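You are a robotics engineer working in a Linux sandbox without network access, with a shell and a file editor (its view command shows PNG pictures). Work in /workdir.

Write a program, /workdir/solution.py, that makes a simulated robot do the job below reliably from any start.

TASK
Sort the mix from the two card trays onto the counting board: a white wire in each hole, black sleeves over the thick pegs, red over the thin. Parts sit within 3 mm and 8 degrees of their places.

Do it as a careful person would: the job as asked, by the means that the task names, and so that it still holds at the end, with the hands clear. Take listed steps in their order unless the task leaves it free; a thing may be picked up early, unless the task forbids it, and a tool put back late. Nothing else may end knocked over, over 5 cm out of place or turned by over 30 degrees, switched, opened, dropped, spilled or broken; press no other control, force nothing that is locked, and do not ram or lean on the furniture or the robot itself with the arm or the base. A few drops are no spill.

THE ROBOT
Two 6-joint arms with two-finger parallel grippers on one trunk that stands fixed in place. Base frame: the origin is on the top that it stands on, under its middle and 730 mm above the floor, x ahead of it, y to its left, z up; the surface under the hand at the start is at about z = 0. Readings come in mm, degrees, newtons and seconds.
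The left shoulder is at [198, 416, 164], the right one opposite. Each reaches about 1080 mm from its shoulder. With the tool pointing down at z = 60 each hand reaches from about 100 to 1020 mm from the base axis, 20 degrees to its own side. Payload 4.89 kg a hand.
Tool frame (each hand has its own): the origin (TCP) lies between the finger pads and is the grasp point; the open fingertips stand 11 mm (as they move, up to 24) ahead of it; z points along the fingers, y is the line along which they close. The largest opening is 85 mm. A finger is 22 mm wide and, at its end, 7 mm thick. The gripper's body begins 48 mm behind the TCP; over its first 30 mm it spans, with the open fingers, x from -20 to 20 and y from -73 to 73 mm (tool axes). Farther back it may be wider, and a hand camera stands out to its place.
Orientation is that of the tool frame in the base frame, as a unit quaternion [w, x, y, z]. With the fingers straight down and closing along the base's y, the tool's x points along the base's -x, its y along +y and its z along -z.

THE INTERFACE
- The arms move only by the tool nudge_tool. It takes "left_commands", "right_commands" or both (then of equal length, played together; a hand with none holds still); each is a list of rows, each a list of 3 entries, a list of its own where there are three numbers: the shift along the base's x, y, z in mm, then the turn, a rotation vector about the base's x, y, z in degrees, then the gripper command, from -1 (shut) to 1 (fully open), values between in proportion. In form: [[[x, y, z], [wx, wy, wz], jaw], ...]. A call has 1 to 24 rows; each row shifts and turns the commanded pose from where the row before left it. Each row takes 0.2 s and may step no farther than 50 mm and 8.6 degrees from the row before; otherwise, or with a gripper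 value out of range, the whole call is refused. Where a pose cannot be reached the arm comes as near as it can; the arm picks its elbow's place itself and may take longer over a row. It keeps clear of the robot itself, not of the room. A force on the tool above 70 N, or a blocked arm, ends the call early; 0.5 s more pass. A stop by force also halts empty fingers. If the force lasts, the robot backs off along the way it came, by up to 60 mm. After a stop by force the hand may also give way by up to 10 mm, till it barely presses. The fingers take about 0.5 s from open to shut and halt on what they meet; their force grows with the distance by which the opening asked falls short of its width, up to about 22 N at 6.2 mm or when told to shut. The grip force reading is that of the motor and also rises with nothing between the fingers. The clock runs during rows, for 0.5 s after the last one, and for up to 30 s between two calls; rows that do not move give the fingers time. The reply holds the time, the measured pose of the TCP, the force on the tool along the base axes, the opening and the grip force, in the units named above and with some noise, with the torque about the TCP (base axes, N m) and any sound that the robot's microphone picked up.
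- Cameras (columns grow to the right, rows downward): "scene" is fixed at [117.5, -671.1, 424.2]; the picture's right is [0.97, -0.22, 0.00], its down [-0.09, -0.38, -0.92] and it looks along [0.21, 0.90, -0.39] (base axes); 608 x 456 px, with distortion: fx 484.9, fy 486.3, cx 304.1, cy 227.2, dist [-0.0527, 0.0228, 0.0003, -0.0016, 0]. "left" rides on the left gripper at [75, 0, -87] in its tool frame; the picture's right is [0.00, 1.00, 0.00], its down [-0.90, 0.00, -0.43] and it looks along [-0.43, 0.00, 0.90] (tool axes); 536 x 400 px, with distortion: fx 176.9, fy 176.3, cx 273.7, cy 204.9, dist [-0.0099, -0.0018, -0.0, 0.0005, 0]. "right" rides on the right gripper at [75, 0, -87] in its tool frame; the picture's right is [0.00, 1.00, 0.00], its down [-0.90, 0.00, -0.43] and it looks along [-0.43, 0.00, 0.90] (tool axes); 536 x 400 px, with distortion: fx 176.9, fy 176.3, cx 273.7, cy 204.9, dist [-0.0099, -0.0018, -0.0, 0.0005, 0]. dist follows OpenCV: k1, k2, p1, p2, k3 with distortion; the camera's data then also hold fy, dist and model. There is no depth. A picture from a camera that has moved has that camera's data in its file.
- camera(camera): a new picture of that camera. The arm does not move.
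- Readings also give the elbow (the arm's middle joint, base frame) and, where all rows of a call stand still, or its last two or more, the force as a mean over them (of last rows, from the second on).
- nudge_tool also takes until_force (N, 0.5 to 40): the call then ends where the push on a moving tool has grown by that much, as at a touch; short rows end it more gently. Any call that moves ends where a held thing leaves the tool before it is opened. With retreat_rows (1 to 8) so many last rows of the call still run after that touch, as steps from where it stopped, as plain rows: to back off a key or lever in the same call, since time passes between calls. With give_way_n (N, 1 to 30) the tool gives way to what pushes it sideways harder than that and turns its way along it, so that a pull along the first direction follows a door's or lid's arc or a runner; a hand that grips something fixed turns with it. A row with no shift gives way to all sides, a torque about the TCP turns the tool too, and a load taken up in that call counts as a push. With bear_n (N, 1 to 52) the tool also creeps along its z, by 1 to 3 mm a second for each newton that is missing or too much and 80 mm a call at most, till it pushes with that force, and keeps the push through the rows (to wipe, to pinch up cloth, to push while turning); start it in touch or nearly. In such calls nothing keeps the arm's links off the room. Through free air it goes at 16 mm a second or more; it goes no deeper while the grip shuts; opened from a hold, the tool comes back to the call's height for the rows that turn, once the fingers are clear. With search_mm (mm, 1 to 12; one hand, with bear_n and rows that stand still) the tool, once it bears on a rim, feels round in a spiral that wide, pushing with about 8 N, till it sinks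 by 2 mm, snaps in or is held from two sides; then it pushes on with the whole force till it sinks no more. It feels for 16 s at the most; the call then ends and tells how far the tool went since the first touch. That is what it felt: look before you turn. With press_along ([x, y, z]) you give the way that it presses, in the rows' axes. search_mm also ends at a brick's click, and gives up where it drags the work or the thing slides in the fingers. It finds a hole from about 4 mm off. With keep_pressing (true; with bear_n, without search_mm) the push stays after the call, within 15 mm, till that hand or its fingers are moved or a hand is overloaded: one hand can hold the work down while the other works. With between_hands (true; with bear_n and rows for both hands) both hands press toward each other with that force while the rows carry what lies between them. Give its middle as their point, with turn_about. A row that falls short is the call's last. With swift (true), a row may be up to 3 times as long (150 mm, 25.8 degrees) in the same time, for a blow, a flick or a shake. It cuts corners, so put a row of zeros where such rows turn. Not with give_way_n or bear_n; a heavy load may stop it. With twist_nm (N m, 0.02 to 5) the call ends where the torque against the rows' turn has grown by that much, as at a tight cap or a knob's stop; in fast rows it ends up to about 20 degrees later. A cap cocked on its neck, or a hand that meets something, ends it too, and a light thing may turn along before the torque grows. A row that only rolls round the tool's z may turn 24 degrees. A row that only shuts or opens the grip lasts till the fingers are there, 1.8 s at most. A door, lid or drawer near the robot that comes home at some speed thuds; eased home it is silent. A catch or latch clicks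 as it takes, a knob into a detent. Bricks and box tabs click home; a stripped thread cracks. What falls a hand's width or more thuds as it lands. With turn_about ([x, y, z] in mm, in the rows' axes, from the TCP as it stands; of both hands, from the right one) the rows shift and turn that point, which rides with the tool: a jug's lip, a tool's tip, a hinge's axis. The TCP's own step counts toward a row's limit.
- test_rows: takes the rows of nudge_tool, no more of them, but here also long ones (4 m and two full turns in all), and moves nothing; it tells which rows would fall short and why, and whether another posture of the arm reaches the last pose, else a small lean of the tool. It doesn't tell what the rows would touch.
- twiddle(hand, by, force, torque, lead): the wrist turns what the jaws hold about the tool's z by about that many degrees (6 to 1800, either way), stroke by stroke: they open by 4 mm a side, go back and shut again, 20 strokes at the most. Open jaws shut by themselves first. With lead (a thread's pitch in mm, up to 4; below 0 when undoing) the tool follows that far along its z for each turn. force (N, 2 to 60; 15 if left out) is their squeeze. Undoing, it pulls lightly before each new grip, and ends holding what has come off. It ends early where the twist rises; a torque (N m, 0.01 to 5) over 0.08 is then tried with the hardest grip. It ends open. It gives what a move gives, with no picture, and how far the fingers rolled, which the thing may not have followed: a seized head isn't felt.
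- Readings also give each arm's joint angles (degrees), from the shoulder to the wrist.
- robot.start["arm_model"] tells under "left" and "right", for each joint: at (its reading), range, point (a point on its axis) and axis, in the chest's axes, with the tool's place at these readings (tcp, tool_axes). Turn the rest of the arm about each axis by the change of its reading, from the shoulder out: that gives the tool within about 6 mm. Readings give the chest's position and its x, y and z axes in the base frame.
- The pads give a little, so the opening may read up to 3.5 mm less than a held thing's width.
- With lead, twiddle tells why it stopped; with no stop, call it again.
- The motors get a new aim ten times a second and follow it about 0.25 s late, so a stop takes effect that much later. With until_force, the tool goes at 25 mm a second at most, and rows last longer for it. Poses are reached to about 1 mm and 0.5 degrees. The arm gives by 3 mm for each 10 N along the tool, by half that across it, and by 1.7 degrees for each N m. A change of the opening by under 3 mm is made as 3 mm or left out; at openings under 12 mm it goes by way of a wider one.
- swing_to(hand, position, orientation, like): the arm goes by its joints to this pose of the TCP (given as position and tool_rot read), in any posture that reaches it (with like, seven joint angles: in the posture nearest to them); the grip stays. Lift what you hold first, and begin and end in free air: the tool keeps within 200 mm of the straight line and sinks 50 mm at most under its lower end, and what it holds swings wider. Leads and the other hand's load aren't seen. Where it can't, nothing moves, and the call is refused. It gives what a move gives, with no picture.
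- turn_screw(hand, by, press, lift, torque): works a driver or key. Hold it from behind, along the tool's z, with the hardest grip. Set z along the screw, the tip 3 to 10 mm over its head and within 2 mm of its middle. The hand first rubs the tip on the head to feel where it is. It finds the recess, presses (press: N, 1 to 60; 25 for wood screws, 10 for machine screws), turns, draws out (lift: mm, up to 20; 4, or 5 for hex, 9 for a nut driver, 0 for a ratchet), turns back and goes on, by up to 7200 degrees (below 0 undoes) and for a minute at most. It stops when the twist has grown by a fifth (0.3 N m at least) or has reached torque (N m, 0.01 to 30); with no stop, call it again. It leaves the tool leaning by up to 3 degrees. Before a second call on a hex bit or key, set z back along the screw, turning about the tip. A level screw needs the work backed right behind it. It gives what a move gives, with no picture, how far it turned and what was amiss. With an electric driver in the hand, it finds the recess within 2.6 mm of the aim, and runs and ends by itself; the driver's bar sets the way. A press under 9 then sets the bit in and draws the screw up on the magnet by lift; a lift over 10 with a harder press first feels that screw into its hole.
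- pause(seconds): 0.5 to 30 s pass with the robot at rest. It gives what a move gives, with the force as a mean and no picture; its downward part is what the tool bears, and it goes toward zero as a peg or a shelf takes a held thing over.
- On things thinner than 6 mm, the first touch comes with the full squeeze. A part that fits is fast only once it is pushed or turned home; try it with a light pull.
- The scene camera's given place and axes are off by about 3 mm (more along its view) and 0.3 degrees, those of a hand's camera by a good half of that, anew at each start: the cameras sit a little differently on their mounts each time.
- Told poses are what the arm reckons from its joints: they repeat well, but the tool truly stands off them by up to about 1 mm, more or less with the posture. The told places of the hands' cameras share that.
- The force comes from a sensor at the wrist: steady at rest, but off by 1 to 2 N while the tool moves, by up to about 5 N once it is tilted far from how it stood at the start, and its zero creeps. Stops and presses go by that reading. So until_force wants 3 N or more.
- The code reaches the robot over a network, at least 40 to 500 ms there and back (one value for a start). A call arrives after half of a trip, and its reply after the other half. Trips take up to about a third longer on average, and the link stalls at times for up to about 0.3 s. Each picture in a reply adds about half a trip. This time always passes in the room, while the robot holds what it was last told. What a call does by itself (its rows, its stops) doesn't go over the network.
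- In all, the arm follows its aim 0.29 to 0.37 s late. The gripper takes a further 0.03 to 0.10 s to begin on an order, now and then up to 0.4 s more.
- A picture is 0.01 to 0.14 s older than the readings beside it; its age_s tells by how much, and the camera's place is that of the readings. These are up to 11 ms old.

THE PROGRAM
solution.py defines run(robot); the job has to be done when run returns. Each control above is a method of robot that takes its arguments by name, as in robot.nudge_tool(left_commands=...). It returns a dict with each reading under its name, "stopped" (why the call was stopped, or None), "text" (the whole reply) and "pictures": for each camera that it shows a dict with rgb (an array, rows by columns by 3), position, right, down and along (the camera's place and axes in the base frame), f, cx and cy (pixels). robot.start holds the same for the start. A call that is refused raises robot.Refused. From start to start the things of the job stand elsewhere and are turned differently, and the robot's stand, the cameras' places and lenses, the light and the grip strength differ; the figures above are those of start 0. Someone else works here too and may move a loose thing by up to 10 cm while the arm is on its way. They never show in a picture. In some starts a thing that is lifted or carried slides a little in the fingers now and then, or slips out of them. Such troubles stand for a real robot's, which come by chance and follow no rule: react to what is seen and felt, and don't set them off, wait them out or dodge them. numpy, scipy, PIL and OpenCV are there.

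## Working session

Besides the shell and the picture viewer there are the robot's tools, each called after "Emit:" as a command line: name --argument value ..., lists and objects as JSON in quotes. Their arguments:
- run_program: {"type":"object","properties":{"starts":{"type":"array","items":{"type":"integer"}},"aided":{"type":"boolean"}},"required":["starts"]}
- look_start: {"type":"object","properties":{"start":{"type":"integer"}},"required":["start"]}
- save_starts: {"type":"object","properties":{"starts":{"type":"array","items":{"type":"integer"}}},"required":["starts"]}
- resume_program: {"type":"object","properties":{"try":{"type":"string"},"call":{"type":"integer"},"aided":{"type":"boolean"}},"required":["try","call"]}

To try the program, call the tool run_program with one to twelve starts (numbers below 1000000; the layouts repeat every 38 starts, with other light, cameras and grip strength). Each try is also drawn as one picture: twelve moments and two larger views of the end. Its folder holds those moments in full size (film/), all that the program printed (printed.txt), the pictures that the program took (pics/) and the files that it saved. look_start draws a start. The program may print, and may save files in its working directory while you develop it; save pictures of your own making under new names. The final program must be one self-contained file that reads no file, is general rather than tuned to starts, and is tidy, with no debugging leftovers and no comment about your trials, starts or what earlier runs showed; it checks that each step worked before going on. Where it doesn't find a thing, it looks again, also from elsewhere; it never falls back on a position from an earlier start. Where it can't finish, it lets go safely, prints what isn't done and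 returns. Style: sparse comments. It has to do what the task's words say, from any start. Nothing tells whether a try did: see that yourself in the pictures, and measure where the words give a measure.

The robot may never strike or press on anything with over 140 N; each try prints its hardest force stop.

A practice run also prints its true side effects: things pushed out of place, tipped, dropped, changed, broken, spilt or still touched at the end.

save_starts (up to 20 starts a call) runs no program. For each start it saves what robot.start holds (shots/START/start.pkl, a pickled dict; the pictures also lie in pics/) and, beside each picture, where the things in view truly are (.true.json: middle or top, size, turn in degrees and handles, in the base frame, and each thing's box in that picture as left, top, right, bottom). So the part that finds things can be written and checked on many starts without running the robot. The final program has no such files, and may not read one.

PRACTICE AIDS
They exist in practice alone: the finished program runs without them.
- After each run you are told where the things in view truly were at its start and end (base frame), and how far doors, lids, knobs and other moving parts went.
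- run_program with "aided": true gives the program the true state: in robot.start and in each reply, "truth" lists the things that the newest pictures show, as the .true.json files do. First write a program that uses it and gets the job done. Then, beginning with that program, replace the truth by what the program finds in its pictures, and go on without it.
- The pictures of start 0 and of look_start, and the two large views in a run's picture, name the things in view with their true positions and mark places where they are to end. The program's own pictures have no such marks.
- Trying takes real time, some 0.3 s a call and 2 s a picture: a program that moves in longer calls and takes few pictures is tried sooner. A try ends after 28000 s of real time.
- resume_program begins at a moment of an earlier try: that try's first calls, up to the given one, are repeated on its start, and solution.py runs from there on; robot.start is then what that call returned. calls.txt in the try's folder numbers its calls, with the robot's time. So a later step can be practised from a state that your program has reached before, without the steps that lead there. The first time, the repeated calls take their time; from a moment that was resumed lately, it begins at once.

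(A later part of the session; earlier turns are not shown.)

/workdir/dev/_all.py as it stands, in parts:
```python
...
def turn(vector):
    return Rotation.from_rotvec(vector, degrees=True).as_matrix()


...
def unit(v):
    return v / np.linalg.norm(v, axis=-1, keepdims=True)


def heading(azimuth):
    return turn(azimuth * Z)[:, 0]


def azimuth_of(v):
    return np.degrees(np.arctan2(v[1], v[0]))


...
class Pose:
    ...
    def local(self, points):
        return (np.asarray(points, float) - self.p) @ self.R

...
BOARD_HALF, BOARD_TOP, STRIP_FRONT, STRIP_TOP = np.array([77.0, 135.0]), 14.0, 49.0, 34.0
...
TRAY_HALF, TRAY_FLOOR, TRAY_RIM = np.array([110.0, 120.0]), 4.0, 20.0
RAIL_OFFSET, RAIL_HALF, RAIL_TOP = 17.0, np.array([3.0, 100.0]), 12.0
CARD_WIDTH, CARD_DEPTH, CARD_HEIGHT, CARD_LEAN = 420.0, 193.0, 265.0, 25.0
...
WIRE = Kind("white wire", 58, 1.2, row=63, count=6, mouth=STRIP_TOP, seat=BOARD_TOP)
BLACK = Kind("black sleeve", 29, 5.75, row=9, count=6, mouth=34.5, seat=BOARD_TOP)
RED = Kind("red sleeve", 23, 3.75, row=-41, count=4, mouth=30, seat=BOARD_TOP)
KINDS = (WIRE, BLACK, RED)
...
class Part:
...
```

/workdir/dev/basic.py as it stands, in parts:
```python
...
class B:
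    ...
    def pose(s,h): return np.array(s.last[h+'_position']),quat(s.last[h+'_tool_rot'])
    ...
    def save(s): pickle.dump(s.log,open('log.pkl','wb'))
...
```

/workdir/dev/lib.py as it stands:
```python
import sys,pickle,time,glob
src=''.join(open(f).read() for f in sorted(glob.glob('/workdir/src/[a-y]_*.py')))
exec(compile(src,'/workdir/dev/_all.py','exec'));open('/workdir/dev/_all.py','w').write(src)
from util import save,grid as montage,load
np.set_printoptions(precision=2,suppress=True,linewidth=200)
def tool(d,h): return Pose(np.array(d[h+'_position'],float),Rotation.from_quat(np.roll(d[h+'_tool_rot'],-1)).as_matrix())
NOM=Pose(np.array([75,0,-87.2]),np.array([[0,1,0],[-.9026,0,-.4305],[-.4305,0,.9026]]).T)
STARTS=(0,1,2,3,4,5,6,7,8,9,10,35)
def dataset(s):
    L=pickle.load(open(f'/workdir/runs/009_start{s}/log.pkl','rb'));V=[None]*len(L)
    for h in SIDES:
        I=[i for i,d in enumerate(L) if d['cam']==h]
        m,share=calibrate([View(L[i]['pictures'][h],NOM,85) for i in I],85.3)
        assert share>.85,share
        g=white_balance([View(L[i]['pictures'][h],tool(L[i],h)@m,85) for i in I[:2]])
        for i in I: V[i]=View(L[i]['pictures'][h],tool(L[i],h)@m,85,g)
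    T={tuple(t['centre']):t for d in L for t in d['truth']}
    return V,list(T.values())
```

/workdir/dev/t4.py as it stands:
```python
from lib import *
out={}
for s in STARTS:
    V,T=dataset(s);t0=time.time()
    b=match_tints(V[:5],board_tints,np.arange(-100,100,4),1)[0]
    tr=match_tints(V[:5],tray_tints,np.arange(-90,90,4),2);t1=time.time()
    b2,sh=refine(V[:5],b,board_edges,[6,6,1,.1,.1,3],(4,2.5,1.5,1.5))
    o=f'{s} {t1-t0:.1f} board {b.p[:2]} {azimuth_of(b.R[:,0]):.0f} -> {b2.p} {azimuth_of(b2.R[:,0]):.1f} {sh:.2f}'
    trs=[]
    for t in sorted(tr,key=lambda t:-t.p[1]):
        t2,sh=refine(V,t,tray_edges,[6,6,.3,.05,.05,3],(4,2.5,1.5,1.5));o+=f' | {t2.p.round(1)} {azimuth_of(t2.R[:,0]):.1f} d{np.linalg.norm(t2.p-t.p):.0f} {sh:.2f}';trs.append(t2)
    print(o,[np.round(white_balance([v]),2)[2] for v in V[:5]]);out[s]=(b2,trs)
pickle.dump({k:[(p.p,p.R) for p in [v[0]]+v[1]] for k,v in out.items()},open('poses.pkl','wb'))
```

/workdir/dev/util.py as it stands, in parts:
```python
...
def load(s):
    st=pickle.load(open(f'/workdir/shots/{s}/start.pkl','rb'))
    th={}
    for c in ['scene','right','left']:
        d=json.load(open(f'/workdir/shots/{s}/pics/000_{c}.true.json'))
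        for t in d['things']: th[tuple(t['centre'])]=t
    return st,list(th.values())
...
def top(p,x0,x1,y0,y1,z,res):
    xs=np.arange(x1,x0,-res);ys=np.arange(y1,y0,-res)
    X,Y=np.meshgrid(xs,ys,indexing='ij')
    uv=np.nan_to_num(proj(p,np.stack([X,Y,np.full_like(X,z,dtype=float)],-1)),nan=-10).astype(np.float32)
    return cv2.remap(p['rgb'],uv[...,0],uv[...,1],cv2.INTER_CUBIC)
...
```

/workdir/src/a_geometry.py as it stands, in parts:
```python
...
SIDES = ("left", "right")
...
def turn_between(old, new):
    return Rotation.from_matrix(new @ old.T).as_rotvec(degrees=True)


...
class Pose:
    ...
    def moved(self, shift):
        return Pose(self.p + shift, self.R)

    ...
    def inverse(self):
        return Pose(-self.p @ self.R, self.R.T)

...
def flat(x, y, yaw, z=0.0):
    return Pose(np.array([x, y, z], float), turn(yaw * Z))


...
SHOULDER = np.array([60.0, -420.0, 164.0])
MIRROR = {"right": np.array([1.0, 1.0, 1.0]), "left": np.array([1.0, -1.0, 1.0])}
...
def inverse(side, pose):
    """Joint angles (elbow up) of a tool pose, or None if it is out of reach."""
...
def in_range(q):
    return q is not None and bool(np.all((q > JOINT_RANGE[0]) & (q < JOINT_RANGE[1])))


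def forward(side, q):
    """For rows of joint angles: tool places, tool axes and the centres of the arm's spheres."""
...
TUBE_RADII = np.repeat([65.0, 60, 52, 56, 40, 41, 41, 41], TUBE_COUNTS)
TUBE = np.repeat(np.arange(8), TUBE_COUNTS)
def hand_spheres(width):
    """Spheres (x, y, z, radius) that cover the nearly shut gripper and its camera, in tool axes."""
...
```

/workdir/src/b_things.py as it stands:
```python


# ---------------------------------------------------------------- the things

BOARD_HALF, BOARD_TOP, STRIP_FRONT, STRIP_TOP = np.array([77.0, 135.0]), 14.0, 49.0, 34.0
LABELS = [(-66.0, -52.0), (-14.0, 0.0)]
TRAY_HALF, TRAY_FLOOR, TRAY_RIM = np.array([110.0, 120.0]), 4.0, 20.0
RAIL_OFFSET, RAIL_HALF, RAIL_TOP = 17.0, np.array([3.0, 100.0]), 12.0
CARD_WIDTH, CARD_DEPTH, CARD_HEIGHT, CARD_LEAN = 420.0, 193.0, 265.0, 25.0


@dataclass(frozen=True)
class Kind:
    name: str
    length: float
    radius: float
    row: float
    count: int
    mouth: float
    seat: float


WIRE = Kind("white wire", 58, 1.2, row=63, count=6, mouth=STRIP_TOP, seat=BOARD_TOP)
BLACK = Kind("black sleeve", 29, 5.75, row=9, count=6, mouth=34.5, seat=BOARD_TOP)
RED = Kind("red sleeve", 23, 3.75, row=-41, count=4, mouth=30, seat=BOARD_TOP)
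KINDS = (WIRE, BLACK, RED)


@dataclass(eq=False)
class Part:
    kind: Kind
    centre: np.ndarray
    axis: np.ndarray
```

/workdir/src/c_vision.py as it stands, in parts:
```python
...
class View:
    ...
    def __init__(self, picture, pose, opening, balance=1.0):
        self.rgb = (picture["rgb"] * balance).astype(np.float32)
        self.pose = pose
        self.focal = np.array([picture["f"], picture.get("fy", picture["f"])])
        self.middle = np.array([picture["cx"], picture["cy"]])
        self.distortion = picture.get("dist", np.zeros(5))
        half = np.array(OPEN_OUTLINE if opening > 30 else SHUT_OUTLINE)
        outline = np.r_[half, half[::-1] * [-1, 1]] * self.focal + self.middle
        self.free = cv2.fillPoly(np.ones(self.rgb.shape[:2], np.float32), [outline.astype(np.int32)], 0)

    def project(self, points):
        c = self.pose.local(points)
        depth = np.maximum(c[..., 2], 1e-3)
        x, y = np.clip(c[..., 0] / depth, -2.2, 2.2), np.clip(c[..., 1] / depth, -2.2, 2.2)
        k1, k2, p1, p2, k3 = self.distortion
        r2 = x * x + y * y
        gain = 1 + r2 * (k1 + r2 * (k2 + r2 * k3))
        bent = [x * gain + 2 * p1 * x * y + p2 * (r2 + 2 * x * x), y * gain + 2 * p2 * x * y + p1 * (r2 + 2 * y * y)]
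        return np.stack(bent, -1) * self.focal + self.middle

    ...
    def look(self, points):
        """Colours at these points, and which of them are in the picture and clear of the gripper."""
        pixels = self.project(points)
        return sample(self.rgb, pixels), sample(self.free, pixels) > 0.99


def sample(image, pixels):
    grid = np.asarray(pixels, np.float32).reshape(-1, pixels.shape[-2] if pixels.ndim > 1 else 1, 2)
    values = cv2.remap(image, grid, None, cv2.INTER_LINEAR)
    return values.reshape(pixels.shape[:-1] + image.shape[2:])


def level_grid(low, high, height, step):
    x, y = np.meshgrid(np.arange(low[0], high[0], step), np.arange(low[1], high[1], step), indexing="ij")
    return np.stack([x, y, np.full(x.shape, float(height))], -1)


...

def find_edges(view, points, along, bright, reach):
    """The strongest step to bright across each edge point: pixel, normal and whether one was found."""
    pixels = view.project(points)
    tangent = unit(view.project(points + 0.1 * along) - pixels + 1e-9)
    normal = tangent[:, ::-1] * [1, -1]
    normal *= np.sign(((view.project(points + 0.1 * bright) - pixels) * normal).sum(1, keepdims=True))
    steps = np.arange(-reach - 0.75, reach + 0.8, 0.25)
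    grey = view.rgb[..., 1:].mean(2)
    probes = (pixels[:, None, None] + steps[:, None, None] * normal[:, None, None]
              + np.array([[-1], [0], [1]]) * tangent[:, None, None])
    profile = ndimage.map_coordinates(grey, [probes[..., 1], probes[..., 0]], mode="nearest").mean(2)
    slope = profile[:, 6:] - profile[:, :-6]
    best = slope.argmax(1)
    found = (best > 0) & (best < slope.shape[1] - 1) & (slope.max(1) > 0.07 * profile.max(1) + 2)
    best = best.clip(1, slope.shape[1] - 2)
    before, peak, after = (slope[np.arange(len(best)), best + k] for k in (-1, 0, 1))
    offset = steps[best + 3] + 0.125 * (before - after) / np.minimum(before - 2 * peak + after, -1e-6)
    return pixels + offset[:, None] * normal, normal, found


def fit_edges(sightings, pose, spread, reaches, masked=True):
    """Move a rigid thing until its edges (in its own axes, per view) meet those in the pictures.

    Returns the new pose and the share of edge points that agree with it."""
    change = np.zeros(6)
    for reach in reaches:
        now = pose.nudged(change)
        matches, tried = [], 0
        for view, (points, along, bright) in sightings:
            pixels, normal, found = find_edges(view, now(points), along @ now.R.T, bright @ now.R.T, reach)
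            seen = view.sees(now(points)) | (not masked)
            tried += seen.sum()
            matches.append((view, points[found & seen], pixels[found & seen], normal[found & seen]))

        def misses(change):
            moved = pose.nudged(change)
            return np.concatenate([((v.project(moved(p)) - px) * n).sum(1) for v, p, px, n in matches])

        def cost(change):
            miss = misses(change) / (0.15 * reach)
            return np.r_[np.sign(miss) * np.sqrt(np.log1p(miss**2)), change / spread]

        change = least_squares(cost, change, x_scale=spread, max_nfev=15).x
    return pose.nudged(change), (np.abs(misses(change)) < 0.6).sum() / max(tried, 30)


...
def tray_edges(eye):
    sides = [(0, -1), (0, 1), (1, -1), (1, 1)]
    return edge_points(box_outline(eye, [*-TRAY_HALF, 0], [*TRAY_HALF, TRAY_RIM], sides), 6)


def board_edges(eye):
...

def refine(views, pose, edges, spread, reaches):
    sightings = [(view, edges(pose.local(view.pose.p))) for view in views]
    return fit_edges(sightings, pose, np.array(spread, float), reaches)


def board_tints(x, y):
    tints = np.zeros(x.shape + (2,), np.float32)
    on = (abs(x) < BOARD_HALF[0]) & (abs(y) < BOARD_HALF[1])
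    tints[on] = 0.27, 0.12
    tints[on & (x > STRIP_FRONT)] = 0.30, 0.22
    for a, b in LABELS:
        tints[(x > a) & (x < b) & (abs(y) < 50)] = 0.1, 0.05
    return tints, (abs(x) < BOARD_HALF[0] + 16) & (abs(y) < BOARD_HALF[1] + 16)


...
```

```bash
cd /workdir/src; sed -i 's/self.middle = np.array(\[picture\["cx"\], picture\["cy"\]\])/self.middle = np.array([picture["cx"], picture["cy"]]) - 0.5/' c_vision.py; cd ../dev; python t3.py | head -3; python t4.py | cut -c1-170 | sed 's/\[(.*//' 
```

```text
54 [-0.04  0.17  0.28]
same tip [ 10.87   8.82 -10.56   0.    10.87] 1245 [0.17 0.07 0.13] [1.03 0.9  1.93]
[-0.02  0.02 -0.01  0.03  0.    0.01]
0 0.6 board [380. 200.] 0 -> [374.54 199.1   -0.92] 0.0 0.62 | [299.3 476.4  -2. ] 9.7 d3 0.41 | [ 300.4 -157.4   -2. ] -11.8 d3 0.45 [np.float32(1.0), np.float32(1.0), n
1 0.6 board [375. 200.] 0 -> [374.11 199.43  -1.05] -0.1 0.80 | [311.1 496.2   1.6] 0.7 d2 0.59 | [ 297.5 -145.6   -2.9] -23.4 d4 0.65 [np.float32(1.0), np.float32(1.0), 
2 0.6 board [380. 200.] 0 -> [375.11 201.6   -2.07] -0.1 0.70 | [454.4 534.1   0.4] -21.9 d1 0.51 | [ 244.  -102.6   -4.4] 32.8 d5 0.59 [np.float32(1.0), np.float32(1.0),
3 0.7 board [375. 200.] 0 -> [373.68 200.01   0.03] -0.0 0.69 | [387.4 520.8  -0.1] -23.3 d3 0.41 | [ 305.2 -129.2   -3. ] 10.1 d3 0.55 [np.float32(1.0), np.float32(1.0),
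4 0.6 board [375. 200.] 0 -> [374.5  199.    -3.12] 0.2 0.63 | [290.3 520.2   2.3] 1.0 d2 0.46 | [ 329.  -160.8   -0.7] -14.1 d4 0.51 [np.float32(1.0), np.float32(1.0), n
5 0.6 board [375. 200.] 0 -> [373.52 200.01  -1.09] -0.1 0.74 | [297.5 537.7   0.8] -4.6 d3 0.39 | [271.3 -79.5  -0.6] -14.2 d2 0.48 [np.float32(1.0), np.float32(1.0), np
6 0.7 board [335. 160.] -44 -> [333.86 159.75   1.46] -45.0 0.60 | [466.1 449.8  -0.4] -55.4 d1 0.46 | [ 178.3 -152.7   -2.7] -30.3 d4 0.60 [np.float32(1.0), np.float32(1
7 0.7 board [375. 200.] 0 -> [374.92 201.46  -1.8 ] 0.1 0.71 | [338.  517.6   1.4] -4.6 d4 0.54 | [282.1 -77.4  -4.3] -19.6 d5 0.49 [np.float32(1.0), np.float32(1.0), np.
8 0.6 board [375. 200.] 0 -> [374.23 200.37  -3.1 ] 0.1 0.72 | [369.5 517.6   0.2] 6.8 d5 0.51 | [ 462.  -124.7   -3.9] 13.6 d4 0.52 [np.float32(1.0), np.float32(1.0), np
9 0.6 board [375. 200.] 0 -> [373.53 199.97  -1.59] -0.1 0.51 | [447.  536.   -1.2] -17.0 d3 0.43 | [283.2 -89.7  -2.4] -31.2 d4 0.49 [np.float32(1.0), np.float32(1.0), n
10 0.6 board [380. 200.] 0 -> [373.52 199.56   0.5 ] 0.0 0.53 | [300.5 522.3  -2.5] 11.1 d3 0.37 | [343.7 -95.1   0.8] -13.5 d2 0.56 [np.float32(1.0), np.float32(1.0), np
35 0.6 board [335. 160.] -44 -> [334.83 160.72   1.19] -45.0 0.76 | [492.4 462.    1.7] -63.8 d4 0.46 | [ 185.3 -132.9   -1.8] -47.2 d3 0.48 [np.float32(1.0), np.float32(
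```

```bash
cd /workdir/dev; cat > t5.py <<'EOF'
from lib import *
P=pickle.load(open('poses.pkl','rb'));A=[];ims=[]
for s in STARTS:
    V,T=dataset(s)
    for k in (0,1):
        t=Pose(*P[s][1+k]);t.p[2]=0;v=V[5+k]
        t,sh=refine([v],t,tray_edges,[6,6,.01,.01,.01,3],(4,2.5,1.5,1.5))
        e=tray_edges(t.local(v.pose.p));px,n,ok=find_edges(v,t(e[0]),e[1]@t.R.T,e[2]@t.R.T,3)
        d=((px-v.project(t(e[0])))*n).sum(1)*2
        A.append([np.median(d[(e[2]@b>.5)&ok]) for b in (-X,X,-Y,Y)]+[sh])
        if s in (3,4): 
            g=level_grid((-135,-135),(135,135),12,.75);im=v.look(t(g))[0].clip(0,255).astype(np.uint8)
            for x in (-17,17): im[int((135+x)/.75),::4]=(255,0,0)
            for x in (-100,100): im[::4,int((135+x)/.75)]=(255,0,0)
            ims.append(im)
print(np.array(A)[:6],np.mean(A,0));save('a',montage(ims,4))
EOF
python t5.py
```

```text
[[ 0.04 -5.03 -1.21  0.12  0.65]
 [ 0.   -4.08 -3.42 -0.08  0.6 ]
 [ 0.08 -5.04 -5.42  0.1   0.74]
 [ 0.02 -4.44 -5.14  0.02  0.5 ]
 [ 0.01 -0.69 -3.13 -0.12  0.62]
 [-5.38 -0.03 -2.49 -0.04  0.5 ]] [-0.2  -1.72 -2.27   nan  0.57]
numpy/_core/fromnumeric.py:3860: RuntimeWarning: Mean of empty slice.
  return _methods._mean(a, axis=axis, dtype=dtype,
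numpy/_core/_methods.py:144: RuntimeWarning: invalid value encountered in scalar divide
  ret = ret.dtype.type(ret / rcount)
```

View /workdir/v/a.png

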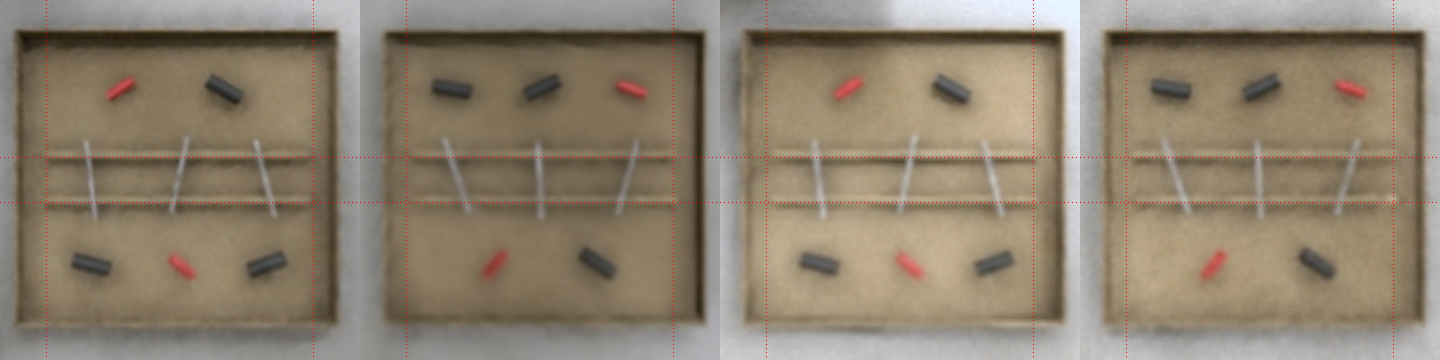

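```bash
cd /workdir/src; python - <<'EOF'
s=open('c_vision.py').read()
s=s.replace('''def find_edges(view, points, along, bright, reach):''','''def brightness(rgb):
    return rgb[..., 1:].mean(-1)


def paleness(rgb):
    return 200 * rgb[..., 2] / (rgb[..., 0] + 5)


def find_edges(view, shade, points, along, bright, reach):''')
s=s.replace("grey = view.rgb[..., 1:].mean(2)","grey = shade(view.rgb)")
s=s.replace("def fit_edges(sightings, pose, spread, reaches, masked=True):","def fit_edges(sightings, pose, spread, reaches, shade=brightness, masked=True):")
s=s.replace("find_edges(view, now(points)","find_edges(view, shade, now(points)")
a=s.index('def refine');b=s.index('def board_tints')
s=s[:a]+'''def fit_board(views, pose, spread, reaches):
    return fit_edges([(v, board_edges(pose.local(v.pose.p))) for v in views], pose, np.array(spread), reaches)


def fit_tray(views, pose):
    sightings = [(v, tray_edges(pose.local(v.pose.p))) for v in views]
    return fit_edges(sightings, pose, np.array([6, 6, 0.01, 0.01, 0.01, 3]), (4, 2.5, 2), paleness)


'''+s[b:]
s+='''

def likeness(rgb, kind):
    """How much each colour looks like the kind of part, against card, wood or the bench top."""
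    r, g, b = np.moveaxis(rgb, -1, 0)
    if kind is RED:
        return (r - g) - 0.6 * (g - b)
    if kind is BLACK:
        return 0.6 * b - 1.2 * r
    return 2.5 * (b - 0.6 * r)


def spot_parts(view, kind, low, high, height):
    """Lying parts of one kind in a rectangle of the bench: (strength, centre, axis), strongest first."""
    pad = 40
    grid = level_grid(np.subtract(low, pad), np.add(high, pad), height, 1.0)
    rgb, seen = view.look(grid)
    if not seen.any():
        return []
    score = cv2.GaussianBlur(likeness(rgb, kind) / np.median(rgb[seen][:, 0]), (0, 0), 0.4 + kind.radius / 4)
    score[~seen] = np.nan
    rows, columns = score.shape
    half, flank = kind.length / 2, 1.25 * kind.radius + 3.5
    best = np.zeros((rows - 2 * pad, columns - 2 * pad))
    azimuths = np.zeros_like(best)
    for azimuth in np.arange(0, 180, 4 if kind is WIRE else 12):
        axes = turn(azimuth * Z)[:2, :2]

        def at(along, across):
            i, j = (axes @ [along, across]).round().astype(int) + pad
            return score[i:i + best.shape[0], j:j + best.shape[1]]

        stations = np.linspace(-1, 1, 5) * (half - 4)
        inside = np.sort([at(s, 0) for s in stations], axis=0)
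        around = [sum(at(s, side * flank) for s in stations[::2]) / 3 for side in (-1, 1)]
        around += [at(side * (half + flank - 1), 0) for side in (-1, 1)]
        contrast = np.nan_to_num(inside[:2].mean(0) - np.max(around, axis=0) + 0 * inside[-1])
        azimuths[contrast > best] = azimuth
        best = np.maximum(best, contrast)
    found = []
    while best.max() > 0.12 and len(found) < 20:
        i, j = np.unravel_index(best.argmax(), best.shape)
        found.append((best[i, j], grid[i + pad, j + pad], heading(azimuths[i, j])))
        cv2.circle(best, (int(j), int(i)), 14, 0, -1)
    return found


def outline_distance(view, kind, centre, axis, pixels):
    """Signed distance of pixels from the outline of a part (negative inside)."""
    across = unit(np.cross(axis, centre - view.pose.p))
    angles = np.linspace(0, 2 * np.pi, 20, endpoint=False)[:, None]
    ring = kind.radius * (np.cos(angles) * across + np.sin(angles) * np.cross(axis, across))
    rims = view.project(np.r_[ring + axis * kind.length / 2, ring - axis * kind.length / 2] + centre)
    hull = rims[cv2.convexHull(np.float32(rims), returnPoints=False)[:, 0]]
    normals = unit((np.roll(hull, -1, 0) - hull)[:, ::-1] * [1, -1] + 1e-12)
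    return (pixels @ normals.T - (hull * normals).sum(1)).max(1)


def fit_part(view, kind, place, spread, blurs=(2.0, 0.8)):
    """Fit the outline of a part, whose centre and axis are place(change), to the picture.

    Returns the change, the contrast to the ground and the share of variation that the outline explains."""
    change = np.zeros(len(spread))
    for blur in blurs:
        centre, axis = place(change)
        ends = view.project(centre + np.outer([-0.5, 0.5], axis * kind.length))
        margin = 3 + 2.5 * blur
        size = margin + 2 + 1.5 * kind.radius * view.focal[0] / np.linalg.norm(centre - view.pose.p)
        low, high = np.maximum(ends.min(0) - size, 0), np.minimum(ends.max(0) + size, view.free.shape[::-1])
        pixels = level_grid(low.astype(int), high.astype(int), 0, 1)[..., :2].reshape(-1, 2)
        pixels = pixels[outline_distance(view, kind, centre, axis, pixels) < margin]
        column, row = pixels.astype(int).T
        usable = view.free[row, column] > 0
        if usable.sum() < max(20, 0.6 * len(usable)):
            return change, 0.0, 0.0
        pixels, column, row = pixels[usable], column[usable], row[usable]
        image = cv2.GaussianBlur(likeness(view.rgb, kind), (0, 0), max(blur - 0.6, 0.1))
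        score = image[row, column] / np.percentile(view.rgb[row, column, 0], 75)
        score -= score.mean()

        def explain(change):
            cover = ndtr(-outline_distance(view, kind, *place(change), pixels) / blur)
            cover -= cover.mean()
            contrast = max(cover @ score, 0) / (cover @ cover + 1e-9)
            return contrast, score - contrast * cover

        def cost(change):
            return np.r_[explain(change)[1] / score.std(), change / spread]

        change = least_squares(cost, change, x_scale=spread, max_nfev=15).x
    contrast, rest = explain(change)
    return change, contrast, 1 - rest.var() / score.var()


def fit_lying(view, part, blurs=(2.0, 0.8)):
    def place(change):
        return part.centre + [change[0], change[1], 0], turn(change[2] * Z) @ part.axis

    change, contrast, explained = fit_part(view, part.kind, place, np.array([4.0, 4.0, 15.0]), blurs)
    return Part(part.kind, *place(change)), contrast, explained


def tall_points(views):
    """Edge points of whatever stands high on the bench, by stereo between views from close places."""
    first, eye = views[0], views[0].pose.p
    ground = level_grid(eye[:2] - [250, 650], eye[:2] + [900, 650], 0, 3.0)
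    heights = eye[2] * (1 - 1 / np.linspace(1, eye[2] / (eye[2] - 300), 70))

    def texture(view):
        grey = np.log(view.rgb.mean(2) + 15)
        return np.dstack([cv2.GaussianBlur(grey, (0, 0), 0.8) - cv2.GaussianBlur(grey, (0, 0), 3), view.free])

    def summed(image):
        return cv2.blur(image, (7, 7))

    textures = [texture(view) for view in views]
    own, free = np.moveaxis(sample(textures[0], first.project(ground)), -1, 0)
    energy = summed(own * own)
    keep = (energy > 0.03**2) & (summed(free) > 0.99)
    scores = []
    for height in heights:
        points = eye + (ground - eye) * (1 - height / eye[2])
        worst = 1
        for view, image in zip(views[1:], textures[1:]):
            other, free = np.moveaxis(sample(image, view.project(points)), -1, 0)
            match = 2 * summed(own * other) / (energy + summed(other * other) + 1e-6)
            worst = np.minimum(worst, match * (summed(free) > 0.99))
        scores.append(worst[keep])
    scores = np.array(scores)
    best = scores.argmax(0)
    rival = np.where(abs(np.arange(len(heights))[:, None] - best) > 3, scores, -1).max(0)
    sure = (scores.max(0) > 0.85) & (rival < scores.max(0) - 0.15) & (heights[best] > 50)
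    return eye + (ground[keep][sure] - eye) * (1 - heights[best[sure], None] / eye[2])
'''
open('c_vision.py','w').write(s)
EOF
cd ../dev; sed -i 's/refine(\[v\],t,tray_edges,.*$/fit_tray([v],t)/; s/find_edges(v,t(/find_edges(v,paleness,t(/' t5.py; python t5.py 2>/dev/null
cat > t6.py <<'EOF'
from lib import *
P=pickle.load(open('poses.pkl','rb'));names={WIRE:'white',BLACK:'black',RED:'red p'};G={k:[] for k in KINDS};Bd={k:[] for k in KINDS};rel={}
t0=time.time()
for s in STARTS:
    V,T=dataset(s)
    for k in (0,1):
        t=Pose(*P[s][1+k]);t.p[2]=0;v=V[5+k];t,_=fit_tray([v],t)
        for kind in KINDS:
            h=RAIL_TOP+1.2 if kind is WIRE else 4+kind.radius
            for st,c,a in spot_parts(v,kind,t.p[:2]-170,t.p[:2]+170,h):
                p,con,ex=fit_lying(v,Part(kind,c,a),(1.2,.8))
                d=min((p.centre-x['centre'] for x in T if x['name'][:5]==names[kind]),key=np.linalg.norm)
                (G if np.linalg.norm(d)<8 else Bd)[kind].append([st,con,ex,*d[:2],*t.local(p.centre)[:2],s])
                if s==0 and np.linalg.norm(d)<8: print(k,kind.name,p.centre.round(1),round(azimuth_of(p.axis)%180))
print(time.time()-t0)
for k in KINDS:
    g=np.array(G[k]);print(k.name,len(g),'min',g[:,:3].min(0),'med',np.median(g[:,:3],0),'err',g[:,3:5].mean(0),g[:,3:5].std(0))
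    b=np.array(Bd[k]).reshape(-1,8);print(' false',len(b));print(b[np.argsort(-b[:,2])[:5]][:,[0,1,2,5,6,7]])
EOF
python t6.py
```

```text
[[-0.08 -4.36 -1.59 -0.41  0.67]
 [-0.09 -2.4  -3.61 -0.12  0.51]
 [ 0.04 -4.2  -5.09 -0.19  0.82]
 [-0.13 -2.08 -4.48 -0.09  0.53]
 [-0.18 -1.37 -3.45 -0.16  0.59]
 [-4.44  0.02 -3.19 -0.08  0.49]] [-0.29 -2.41 -2.08 -1.8   0.54]
0 white wire [286.7 542.8  13.2] 24
0 white wire [295.  479.2  13.2] 177
0 white wire [309.7 414.6  13.2] 17
0 black sleeve [373.  424.9   9.8] 85
0 black sleeve [351.  554.9   9.8] 120
0 black sleeve [226.7 501.2   9.8] 68
0 red sleeve [237.7 424.6   7.8] 133
0 red sleeve [363.4 492.6   7.8] 60
1 white wire [311.1 -94.2  13.2] 152
1 white wire [ 283.7 -219.6   13.2] 7
1 white wire [ 299.8 -159.4   13.2] 171
1 black sleeve [ 371.6 -130.     9.8] 43
1 black sleeve [ 220.4 -210.1    9.8] 69
1 black sleeve [ 233.1 -143.9    9.8] 104
1 red sleeve [246.9 -77.    7.8] 58
1 red sleeve [ 356.2 -205.7    7.8] 128
33.226059913635254
white wire 75 min [0.13 0.56 0.66] med [0.37 0.94 0.84] err [-0.27  0.16] [0.91 0.83]
 false 20
[[  0.13   0.34   0.16 -20.09  10.6    6.  ]
 [  0.12   0.33   0.16 -20.07 -16.83   6.  ]
 [  0.13   0.49   0.15   2.23 129.65   7.  ]
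 [  0.12   0.24   0.13  14.16  13.73   0.  ]
 [  0.15   0.43   0.12  23.13 134.57   5.  ]]
black sleeve 72 min [0.27 0.42 0.8 ] med [0.32 0.46 0.91] err [ 0.17 -0.57] [0.92 0.82]
 false 361
[[   0.21    0.31    0.72 -106.62  -98.78    8.  ]
 [   0.14    0.31    0.7  -105.47   98.65    9.  ]
 [   0.23    0.35    0.69   56.06  182.43   10.  ]
 [   0.12    0.27    0.68 -106.51  104.67    1.  ]
 [   0.25    0.34    0.67 -106.88 -101.64   35.  ]]
red sleeve 48 min [0.38 0.51 0.94] med [0.55 0.66 0.97] err [-0.35  0.15] [0.78 0.8 ]
 false 0
[]
```

```bash
cd /workdir/src; sed -i 's/np.array(\[110.0, 120.0\])/np.array([108.0, 117.5])/' b_things.py; cd ../dev; python t5.py 2>/dev/null | tail -3; cat > t7.py <<'EOF'
from lib import *
ims=[]
for s in (2,8,35):
    V,T=dataset(s);t0=time.time()
    P=np.r_[tall_points([V[1],V[2]]),tall_points([V[1],V[0]]),tall_points([V[4],V[3]])];print(len(P),time.time()-t0)
    g=level_grid((-100,-600),(900,950),0,2.5);im=(V[1].look(g)[0]*.6).clip(0,255).astype(np.uint8)
    for p in P:
        i,j=((p[:2]-[-100,-600])/2.5).astype(int);cv2.circle(im,(int(j),int(i)),1,cv2.applyColorMap(np.uint8([[p[2]/300*255]]),cv2.COLORMAP_JET)[0,0,::-1].tolist(),-1)
    ims.append(im[:,40:580])
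save('a',montage(ims,3))
EOF
python t7.py
```

```text
 [ 0.05  1.22 -0.56 -0.27  0.73]
 [ 0.09  2.   -0.45 -0.5   0.71]
 [-0.28 -1.39  1.01  0.13  0.69]] [0.02 0.65 0.36 0.05 0.68]
9093 1.8959100246429443
10386 1.973771095275879
25799 2.671684503555298
```

View /workdir/v/a.png

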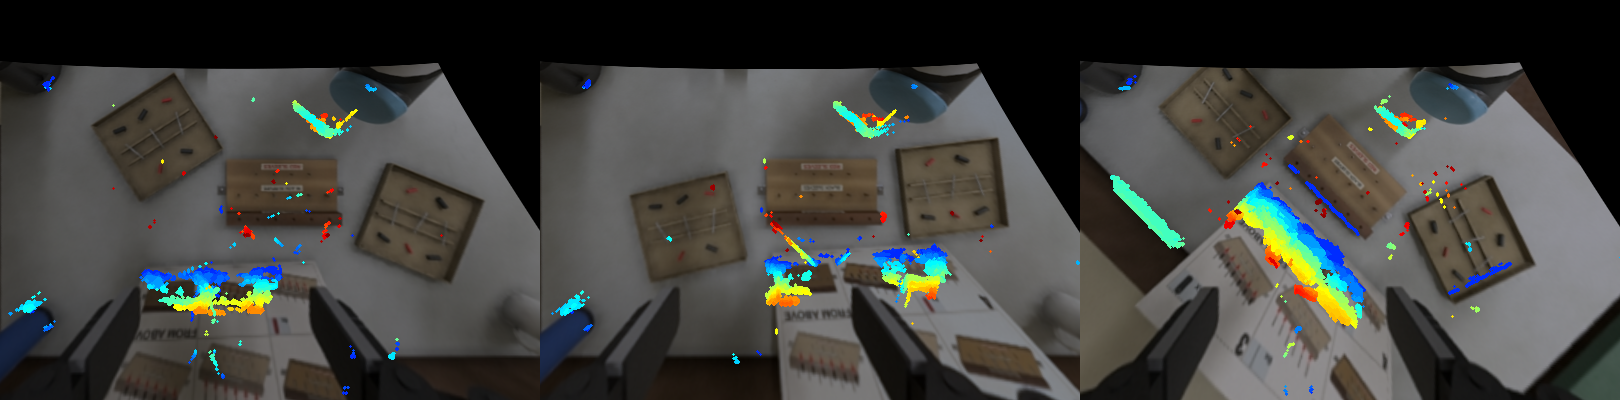

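```bash
cd /workdir/src; python - <<'EOF'
s=open('c_vision.py').read()
a=s.index('def tall_points')
s=s[:a]+'''def tall_points(first, second):
    """Edge points of whatever stands high on the bench, by stereo between two views."""
    eye = first.pose.p
    ground = level_grid(eye[:2] - [200, 600], eye[:2] + [900, 600], 0, 4.0)
    heights = eye[2] * (1 - 1 / np.linspace(1, eye[2] / (eye[2] - CARD_HEIGHT), 50))

    def texture(view):
        grey = np.log(view.rgb.mean(2) + 15)
        return np.dstack([cv2.GaussianBlur(grey, (0, 0), 0.9) - cv2.GaussianBlur(grey, (0, 0), 3), view.free])

    def mean(image):
        return cv2.blur(image, (7, 7))

    own, free = np.moveaxis(sample(texture(first), first.project(ground)), -1, 0)
    keep = (mean(own * own) > 0.03**2) & (mean(free) > 0.99)
    image, scores = texture(second), []
    for height in heights:
        other, free = np.moveaxis(sample(image, second.project(eye + (ground - eye) * (1 - height / eye[2]))), -1, 0)
        scores.append((2 * mean(own * other) / (mean(own * own + other * other) + 1e-6) * (mean(free) > 0.99))[keep])
    scores = np.array(scores)
    best, top = scores.argmax(0), scores.max(0)
    rival = np.where(abs(np.arange(len(heights))[:, None] - best) > 3, scores, -1).max(0)
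    sure = (top > 0.85) & (rival < top - 0.15) & (heights[best] > 45)
    return eye + (ground[keep][sure] - eye) * (1 - heights[best[sure], None] / eye[2])


def find_card(points, facing):
    """The middle of the leaning card's foot and its half width (wider where its ends are in doubt)."""
    def depths(yaw):
        return points @ (heading(yaw) - np.tan(np.radians(CARD_LEAN)) * Z)

    yaws, bins = facing + np.arange(-45, 46), np.arange(0, 1000, 3)
    votes = np.array([np.convolve(np.histogram(depths(yaw), bins)[0], [1, 1, 1], "same") for yaw in yaws])
    k, i = np.unravel_index(votes.argmax(), votes.shape)
    if votes.max() < 300:
        return None
    foot = flat(*(bins[i] + 1.5) * heading(yaws[k])[:2], yaws[k])
    sideways = foot.local(points[abs(depths(yaws[k]) - bins[i] - 1.5) < 5])[:, 1]
    middles = np.arange(-900, 900, 5)
    held = (abs(sideways - middles[:, None]) < CARD_WIDTH / 2).sum(1)
    middles = middles[held >= 0.995 * held.max()]
    return Pose(foot(middles.mean() * Y), foot.R), (CARD_WIDTH + np.ptp(middles)) / 2


def never_bare(views, grid):
    """Where on the bench the views show something, but none of them the bare top."""
    shown = bare = np.zeros(grid.shape[:2], bool)
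    for view in views:
        rgb, seen = view.look(grid)
        light = rgb.mean(2)
        grey = np.ptp(rgb, axis=2) < 0.18 * light
        shown, bare = shown | seen, bare | (seen & grey & (light > 0.4 * np.median(light[seen & grey])))
    return shown & ~bare
'''
s=s.replace('''    def project(self, points):''','''    def hide(self, spheres):
        """Leave out the pixels that these spheres cover."""
        rows, columns = self.free.shape
        slopes = (level_grid((2, 2), (columns, rows), 0, 4)[..., :2] - self.middle) / self.focal
        rays = unit(np.dstack([slopes, np.ones(slopes.shape[:2])]))
        centres = self.pose.local(spheres[:, :3])
        tangent = np.sqrt(np.maximum((centres**2).sum(1) - (spheres[:, 3] + 10) ** 2, 1))
        covered = (rays @ centres.T > tangent).any(2).T
        self.free[cv2.resize(np.uint8(covered), (columns, rows), interpolation=cv2.INTER_NEAREST) > 0] = 0

    def project(self, points):''',1)
open('c_vision.py','w').write(s)
EOF
cat > d_room.py <<'EOF'


# ---------------------------------------------------------------- the room and ways through it

SAFE_HEIGHT = 290.0
MAP_LOW, MAP_HIGH, MAP_STEP = np.array([-100.0, -700.0]), np.array([1000.0, 1100.0]), 10.0
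TRUNK = np.array([(0, 0, z, 55) for z in (0, 25, 50)]
                 + [(x, y, 96, 20) for x in np.linspace(-105, 65, 9) for y in (-20, 0, 20)]
                 + [(-5 - 0.22 * z, 0, 100 + z, 22) for z in range(0, 300, 25)], float)
WORK_GAP, TRAVEL_GAP = 1.0, 12.0


def box(frame, low, high):
    return Pose(frame(np.add(low, high) / 2), frame.R), np.subtract(high, low) / 2


def part_box(part):
    across = unit(np.cross(part.axis, X if abs(part.axis[2]) > 0.7 else Z))
    axes = np.stack([part.axis, across, np.cross(part.axis, across)], 1)
    return Pose(part.centre, axes), np.array([part.kind.length / 2, part.kind.radius, part.kind.radius])


def box_distance(boxes, points):
    centres, axes, halves = (np.array(a) for a in zip(*[(f.p, f.R, half) for f, half in boxes]))
    local = (points @ np.hstack(axes)).reshape(points.shape[:-1] + (-1, 3)) - np.einsum("bi,bij->bj", centres, axes)
    excess = abs(local) - halves
    return (np.linalg.norm(excess.clip(0), axis=-1) + excess.max(-1).clip(None, 0)).min(-1)


def sphere_gap(centres, radii, others, other_radii):
    return (np.linalg.norm(centres[:, :, None] - others[..., None, :, :], axis=-1)
            - radii[:, None] - other_radii).min((1, 2))


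def arm_spheres(side, q, width):
    """Centres (per row of q) and radii of the spheres of an arm, followed by those of its hand."""
    places, axes, centres = forward(side, q)
    hand = hand_spheres(width)
    centres = np.concatenate([centres, hand[:, :3] @ axes.transpose(0, 2, 1) + places[:, None]], 1)
    return centres, np.r_[TUBE_RADII, hand[:, 3]]


@dataclass(eq=False)
class Slot:
    kind: Kind
    y: float
    filled: bool = False
    misses: int = 0

    def at(self, height):
        return np.array([self.kind.row, self.y, height])


class Room:
    """What is known of the bench."""

    def __init__(self):
        self.board, self.card, self.clutter = None, None, None
        self.trays, self.loose = [], []
        self.slots = [Slot(kind, 42.0 * (i - (kind.count - 1) / 2)) for kind in KINDS for i in range(kind.count)]

    def seated(self, slot):
        return Part(slot.kind, self.board(slot.at(slot.kind.seat + slot.kind.length / 2)), -Z)

    def tray_at(self, point, margin=0.0):
        return next((t for t in self.trays if np.all(abs(t.local(point)[:2]) < TRAY_HALF + margin)), None)

    def ground(self, point):
        x, y, _ = self.board.local(point)
        if abs(x) < BOARD_HALF[0] and abs(y) < BOARD_HALF[1]:
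            return STRIP_TOP if x > STRIP_FRONT else BOARD_TOP
        return TRAY_FLOOR if self.tray_at(point) else 0.0

    def boxes(self, skip=None):
        if self.clutter is None:
            return [box(flat(0, 0, 0), [150, -900, 0], [1200, 1200, SAFE_HEIGHT])]
        x, y = BOARD_HALF
        boxes = [box(self.board, [-x, -y, 0], [x, y, BOARD_TOP]),
                 box(self.board, [STRIP_FRONT, -y, 0], [x, y, STRIP_TOP])]
        for slot in self.slots:
            if slot.filled and slot is not skip:
                boxes.append(part_box(self.seated(slot)))
            elif slot.kind is not WIRE and slot is not skip:
                r = slot.kind.radius / 2 * (X + Y)
                boxes.append(box(self.board, slot.at(0) - r, slot.at(slot.kind.mouth) + r))
        x, y = TRAY_HALF + 2
        for tray in self.trays:
            boxes.append(box(tray, [-x, -y, 0], [x, y, TRAY_FLOOR]))
            for s in (-1, 1):
                boxes += [(Pose(tray([s * (x - 3), 0, 0]), tray.R), [3, y, TRAY_RIM + 1]),
                          (Pose(tray([0, s * (y - 3), 0]), tray.R), [x, 3, TRAY_RIM + 1]),
                          (Pose(tray([s * RAIL_OFFSET, 0, 0]), tray.R), [*RAIL_HALF, RAIL_TOP])]
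        if self.card:
            foot, half = self.card
            face = foot @ Pose(0 * Z, turn(CARD_LEAN * Y))
            boxes += [box(face, [-5, -half, 0], [40, half, CARD_HEIGHT / np.cos(np.radians(CARD_LEAN))]),
                      box(foot, [90, -half, 0], [CARD_DEPTH, half, 0.75 * CARD_HEIGHT])]
        return boxes + [part_box(part) for part in self.loose if part is not skip]

    def map_clutter(self, views):
        """Take all that isn't bare bench or a known thing for something tall."""
        grid = level_grid(MAP_LOW, MAP_HIGH, 0, MAP_STEP)
        self.clutter = np.full(grid.shape[:2], 1e3)
        unknown = never_bare(views, grid) & (box_distance(self.boxes(), grid) > 35)
        unknown = ndimage.binary_opening(unknown, np.ones((4, 4)))
        if unknown.any():
            self.clutter = (ndimage.distance_transform_edt(~unknown) - 1) * MAP_STEP

    def distance(self, points, skip=None):
        gap = np.minimum(box_distance(self.boxes(skip), points), points[..., 2])
        if self.clutter is not None:
            cells = np.moveaxis((points[..., :2] - MAP_LOW) / MAP_STEP, -1, 0)
            beside = ndimage.map_coordinates(self.clutter, cells, order=1, mode="nearest")
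            gap = np.minimum(gap, np.maximum(beside, points[..., 2] - SAFE_HEIGHT))
        return gap

    def clearance(self, hand, q, width, skip=None, load=None):
        """For each row of joint angles: the least gap to the room, and to spare from the robot itself."""
        centres, radii = arm_spheres(hand.side, q, width)
        tube = np.r_[TUBE, np.full(len(radii) - len(TUBE), 8)]
        padded = radii + np.where(radii > 30, 10, np.where(radii > 10, 3, 0))
        moving = tube > 1
        gap = (self.distance(centres[:, moving], skip) - padded[moving]).min(1)
        if load is not None:
            places, axes, _ = forward(hand.side, q)
            points = load.centre + np.outer(np.linspace(-0.5, 0.5, 7), load.axis * load.kind.length)
            points = points @ axes.transpose(0, 2, 1) + places[:, None]
            gap = np.minimum(gap, self.distance(points, skip).min(1) - load.kind.radius)
        coarse = radii > 3
        far, grip = coarse & (tube > 5), coarse & (tube == 8)
        body = np.r_[TRUNK, hand.other.spheres()]
        own = [sphere_gap(centres[:, far], radii[far], centres[:, tube < 3], radii[tube < 3]) - 36,
               sphere_gap(centres[:, grip], radii[grip], centres[:, tube == 4], radii[tube == 4]) - 30,
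               sphere_gap(centres[:, coarse], radii[coarse], body[:, :3], body[:, 3]) - 30]
        return gap, np.min(own, axis=0)

    def gap_along(self, hand, poses, width, skip=None):
        """The least gap over these tool poses (negative if one is out of reach), and the room to spare."""
        q = [inverse(hand.side, pose) for pose in poses]
        if not all(map(in_range, q)):
            return -1e3, 0.0
        gap, spare = self.clearance(hand, np.array(q), width, skip)
        return (gap.min() if spare.min() > 0 else -1e3), spare.min()

    def route(self, hand, start, goal, width, load=None):
        """Joint angles of a clear way between two tool poses, or None."""
        first, last = inverse(hand.side, start), inverse(hand.side, goal)
        if first is None or not in_range(last):
            return None
        gap, spare = self.clearance(hand, np.array([first, last]), width, load=load)
        if gap[1] < 0 or spare[1] < -1:
            return None
        for vias in detours(hand, start, goal):
            if all(map(in_range, vias)):
                path = joint_path(hand.side, [first, *vias, last])
                travelled = np.r_[0, np.cumsum(np.linalg.norm(np.diff(forward(hand.side, path)[0], axis=0), axis=1))]
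                needed = np.minimum(gap[0] + 0.15 * travelled, gap[1] + 0.15 * (travelled[-1] - travelled)) - 1
                gaps, spares = self.clearance(hand, path, width, load=load)
                if np.all(gaps > np.minimum(needed, TRAVEL_GAP)) and spares.min() > min(spare.min(), 0) - 3:
                    return path
        return None


def detours(hand, start, goal):
    """Lists of via points to try, the plainest first."""
    def over(pose, height):
        return inverse(hand.side, pose.moved(height * Z))

    def aside(pose, height):
        return over(pose.moved(80 * unit((pose.p - SHOULDER * MIRROR[hand.side]) * [1, 1, 0])), height)

    yield []
    for height in (30, 70, 130, 200):
        yield [over(start, height), over(goal, height)]
    first, last = over(start, 50), over(goal, 50)
    if first is not None and last is not None:
        rng = np.random.default_rng(0)
        for i in range(40):
            middle = (first + last) / 2 + rng.normal(size=6) * (0.1 + 0.01 * i) * [0.6, 0.5, 0.6, 1, 1, 2]
            yield [first, middle, last]
    home = inverse(hand.side, hand.home)
    for height in (60, 150):
        yield [over(start, height), home, over(goal, height)]
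        yield [over(start, 40), aside(start, height), home, aside(goal, height), over(goal, 40)]


def joint_path(side, corners):
    """Joint angles through the corners, in steps that one row can take."""
    path = [corners[0]]
    for a, b in zip(corners, corners[1:]):
        places, axes, _ = forward(side, np.linspace(a, b, 21))
        shift = np.linalg.norm(np.diff(places, axis=0), axis=1).max()
        angle = np.linalg.norm(turn_between(axes[:-1], axes[1:]), axis=1).max()
        path += list(np.linspace(a, b, 2 + int(20 * max(shift / 36, angle / 8)))[1:])
    return np.array(path)
EOF
python - <<'EOF'
s=open('/workdir/src/a_geometry.py').read()
s=s.replace("Rotation.from_matrix(new @ old.T)","Rotation.from_matrix(new @ np.swapaxes(old, -1, -2))")
open('/workdir/src/a_geometry.py','w').write(s)
EOF
cd ../dev; cat > t8.py <<'EOF'
from lib import *
import lib
ims=[];P0=pickle.load(open('poses.pkl','rb'));out={}
for s in STARTS:
    V,T=dataset(s);t0=time.time();L=pickle.load(open(f'/workdir/runs/009_start{s}/log.pkl','rb'))
    for v,d in zip(V,L):
        S=[TRUNK]
        for h in SIDES:
            c,r=arm_spheres(h,inverse(h,tool(d,h)),20);a=np.c_[c[0],r];S.append(a[:len(TUBE)][TUBE<5] if h==d['cam'] else a)
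        v.hide(np.vstack(S))
    P=np.r_[tall_points(V[1],V[2]),tall_points(V[0],V[1]),tall_points(V[4],V[3])]
    room=Room();room.board=Pose(*P0[s][0]);room.board.p[2]=0;room.trays=[flat(*p[:2],azimuth_of(R[:,0])) for p,R in P0[s][1:]]
    room.card=find_card(P,azimuth_of(room.board.R[:,0]));foot,half=room.card
    l=foot.local(P);m=(abs(l[:,0]-l[:,2]*np.tan(np.radians(CARD_LEAN)))<12)&(abs(l[:,1])<half);f=np.polyfit(l[m,2],l[m,0],1)
    room.map_clutter(V[:5]);out[s]=(foot.p,foot.R,half,room.clutter)
    print(s,len(P),m.sum(),foot(96*X).round(),round(azimuth_of(foot.R[:,0])),half,'lean',np.degrees(np.arctan(f[0])).round(1),f[1].round(1),round(time.time()-t0,1))
    if s in (2,8,35):
        g=level_grid((-100,-700),(900,1000),0,3.3);im=V[1].look(g)[0].clip(0,255).astype(np.uint8)
        g[...,2]=40;im[room.distance(g)<3,0]=255;ims.append(im)
save('a',montage(ims,3));pickle.dump(out,open('cards.pkl','wb'))
EOF
python t8.py
```

```text
0 3596 2567 [670.  68.   0.] 6 317.5 lean 27.3 -7.1 1.1
1 4317 3290 [647. 179.   0.] 0 210.0 lean 28.1 -11.0 1.0
2 4141 3245 [666.  42.   0.] 2 265.0 lean 28.2 -10.1 1.1
3 4178 2978 [659.  42.   0.] 0 277.5 lean 28.2 -11.8 1.0
4 3810 2485 [645.  45.   0.] 4 282.5 lean 28.1 -11.9 1.1
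5 3881 2412 [638.  38.   0.] -1 285.0 lean 27.7 -10.5 1.0
6 13364 8181 [594.   7.   0.] -45 215.0 lean 27.3 -8.0 1.0
7 3790 2881 [665.  68.   0.] 3 317.5 lean 27.6 -10.0 1.0
8 3814 2470 [631. 286.   0.] 4 210.0 lean 28.0 -12.1 0.9
9 3807 2642 [664.  66.   0.] -2 290.0 lean 27.4 -9.5 1.0
10 5665 4135 [635.  66.   0.] -7 307.5 lean 28.7 -13.9 1.0
35 14102 9078 [567.  32.   0.] -46 215.0 lean 28.2 -11.5 0.9
```

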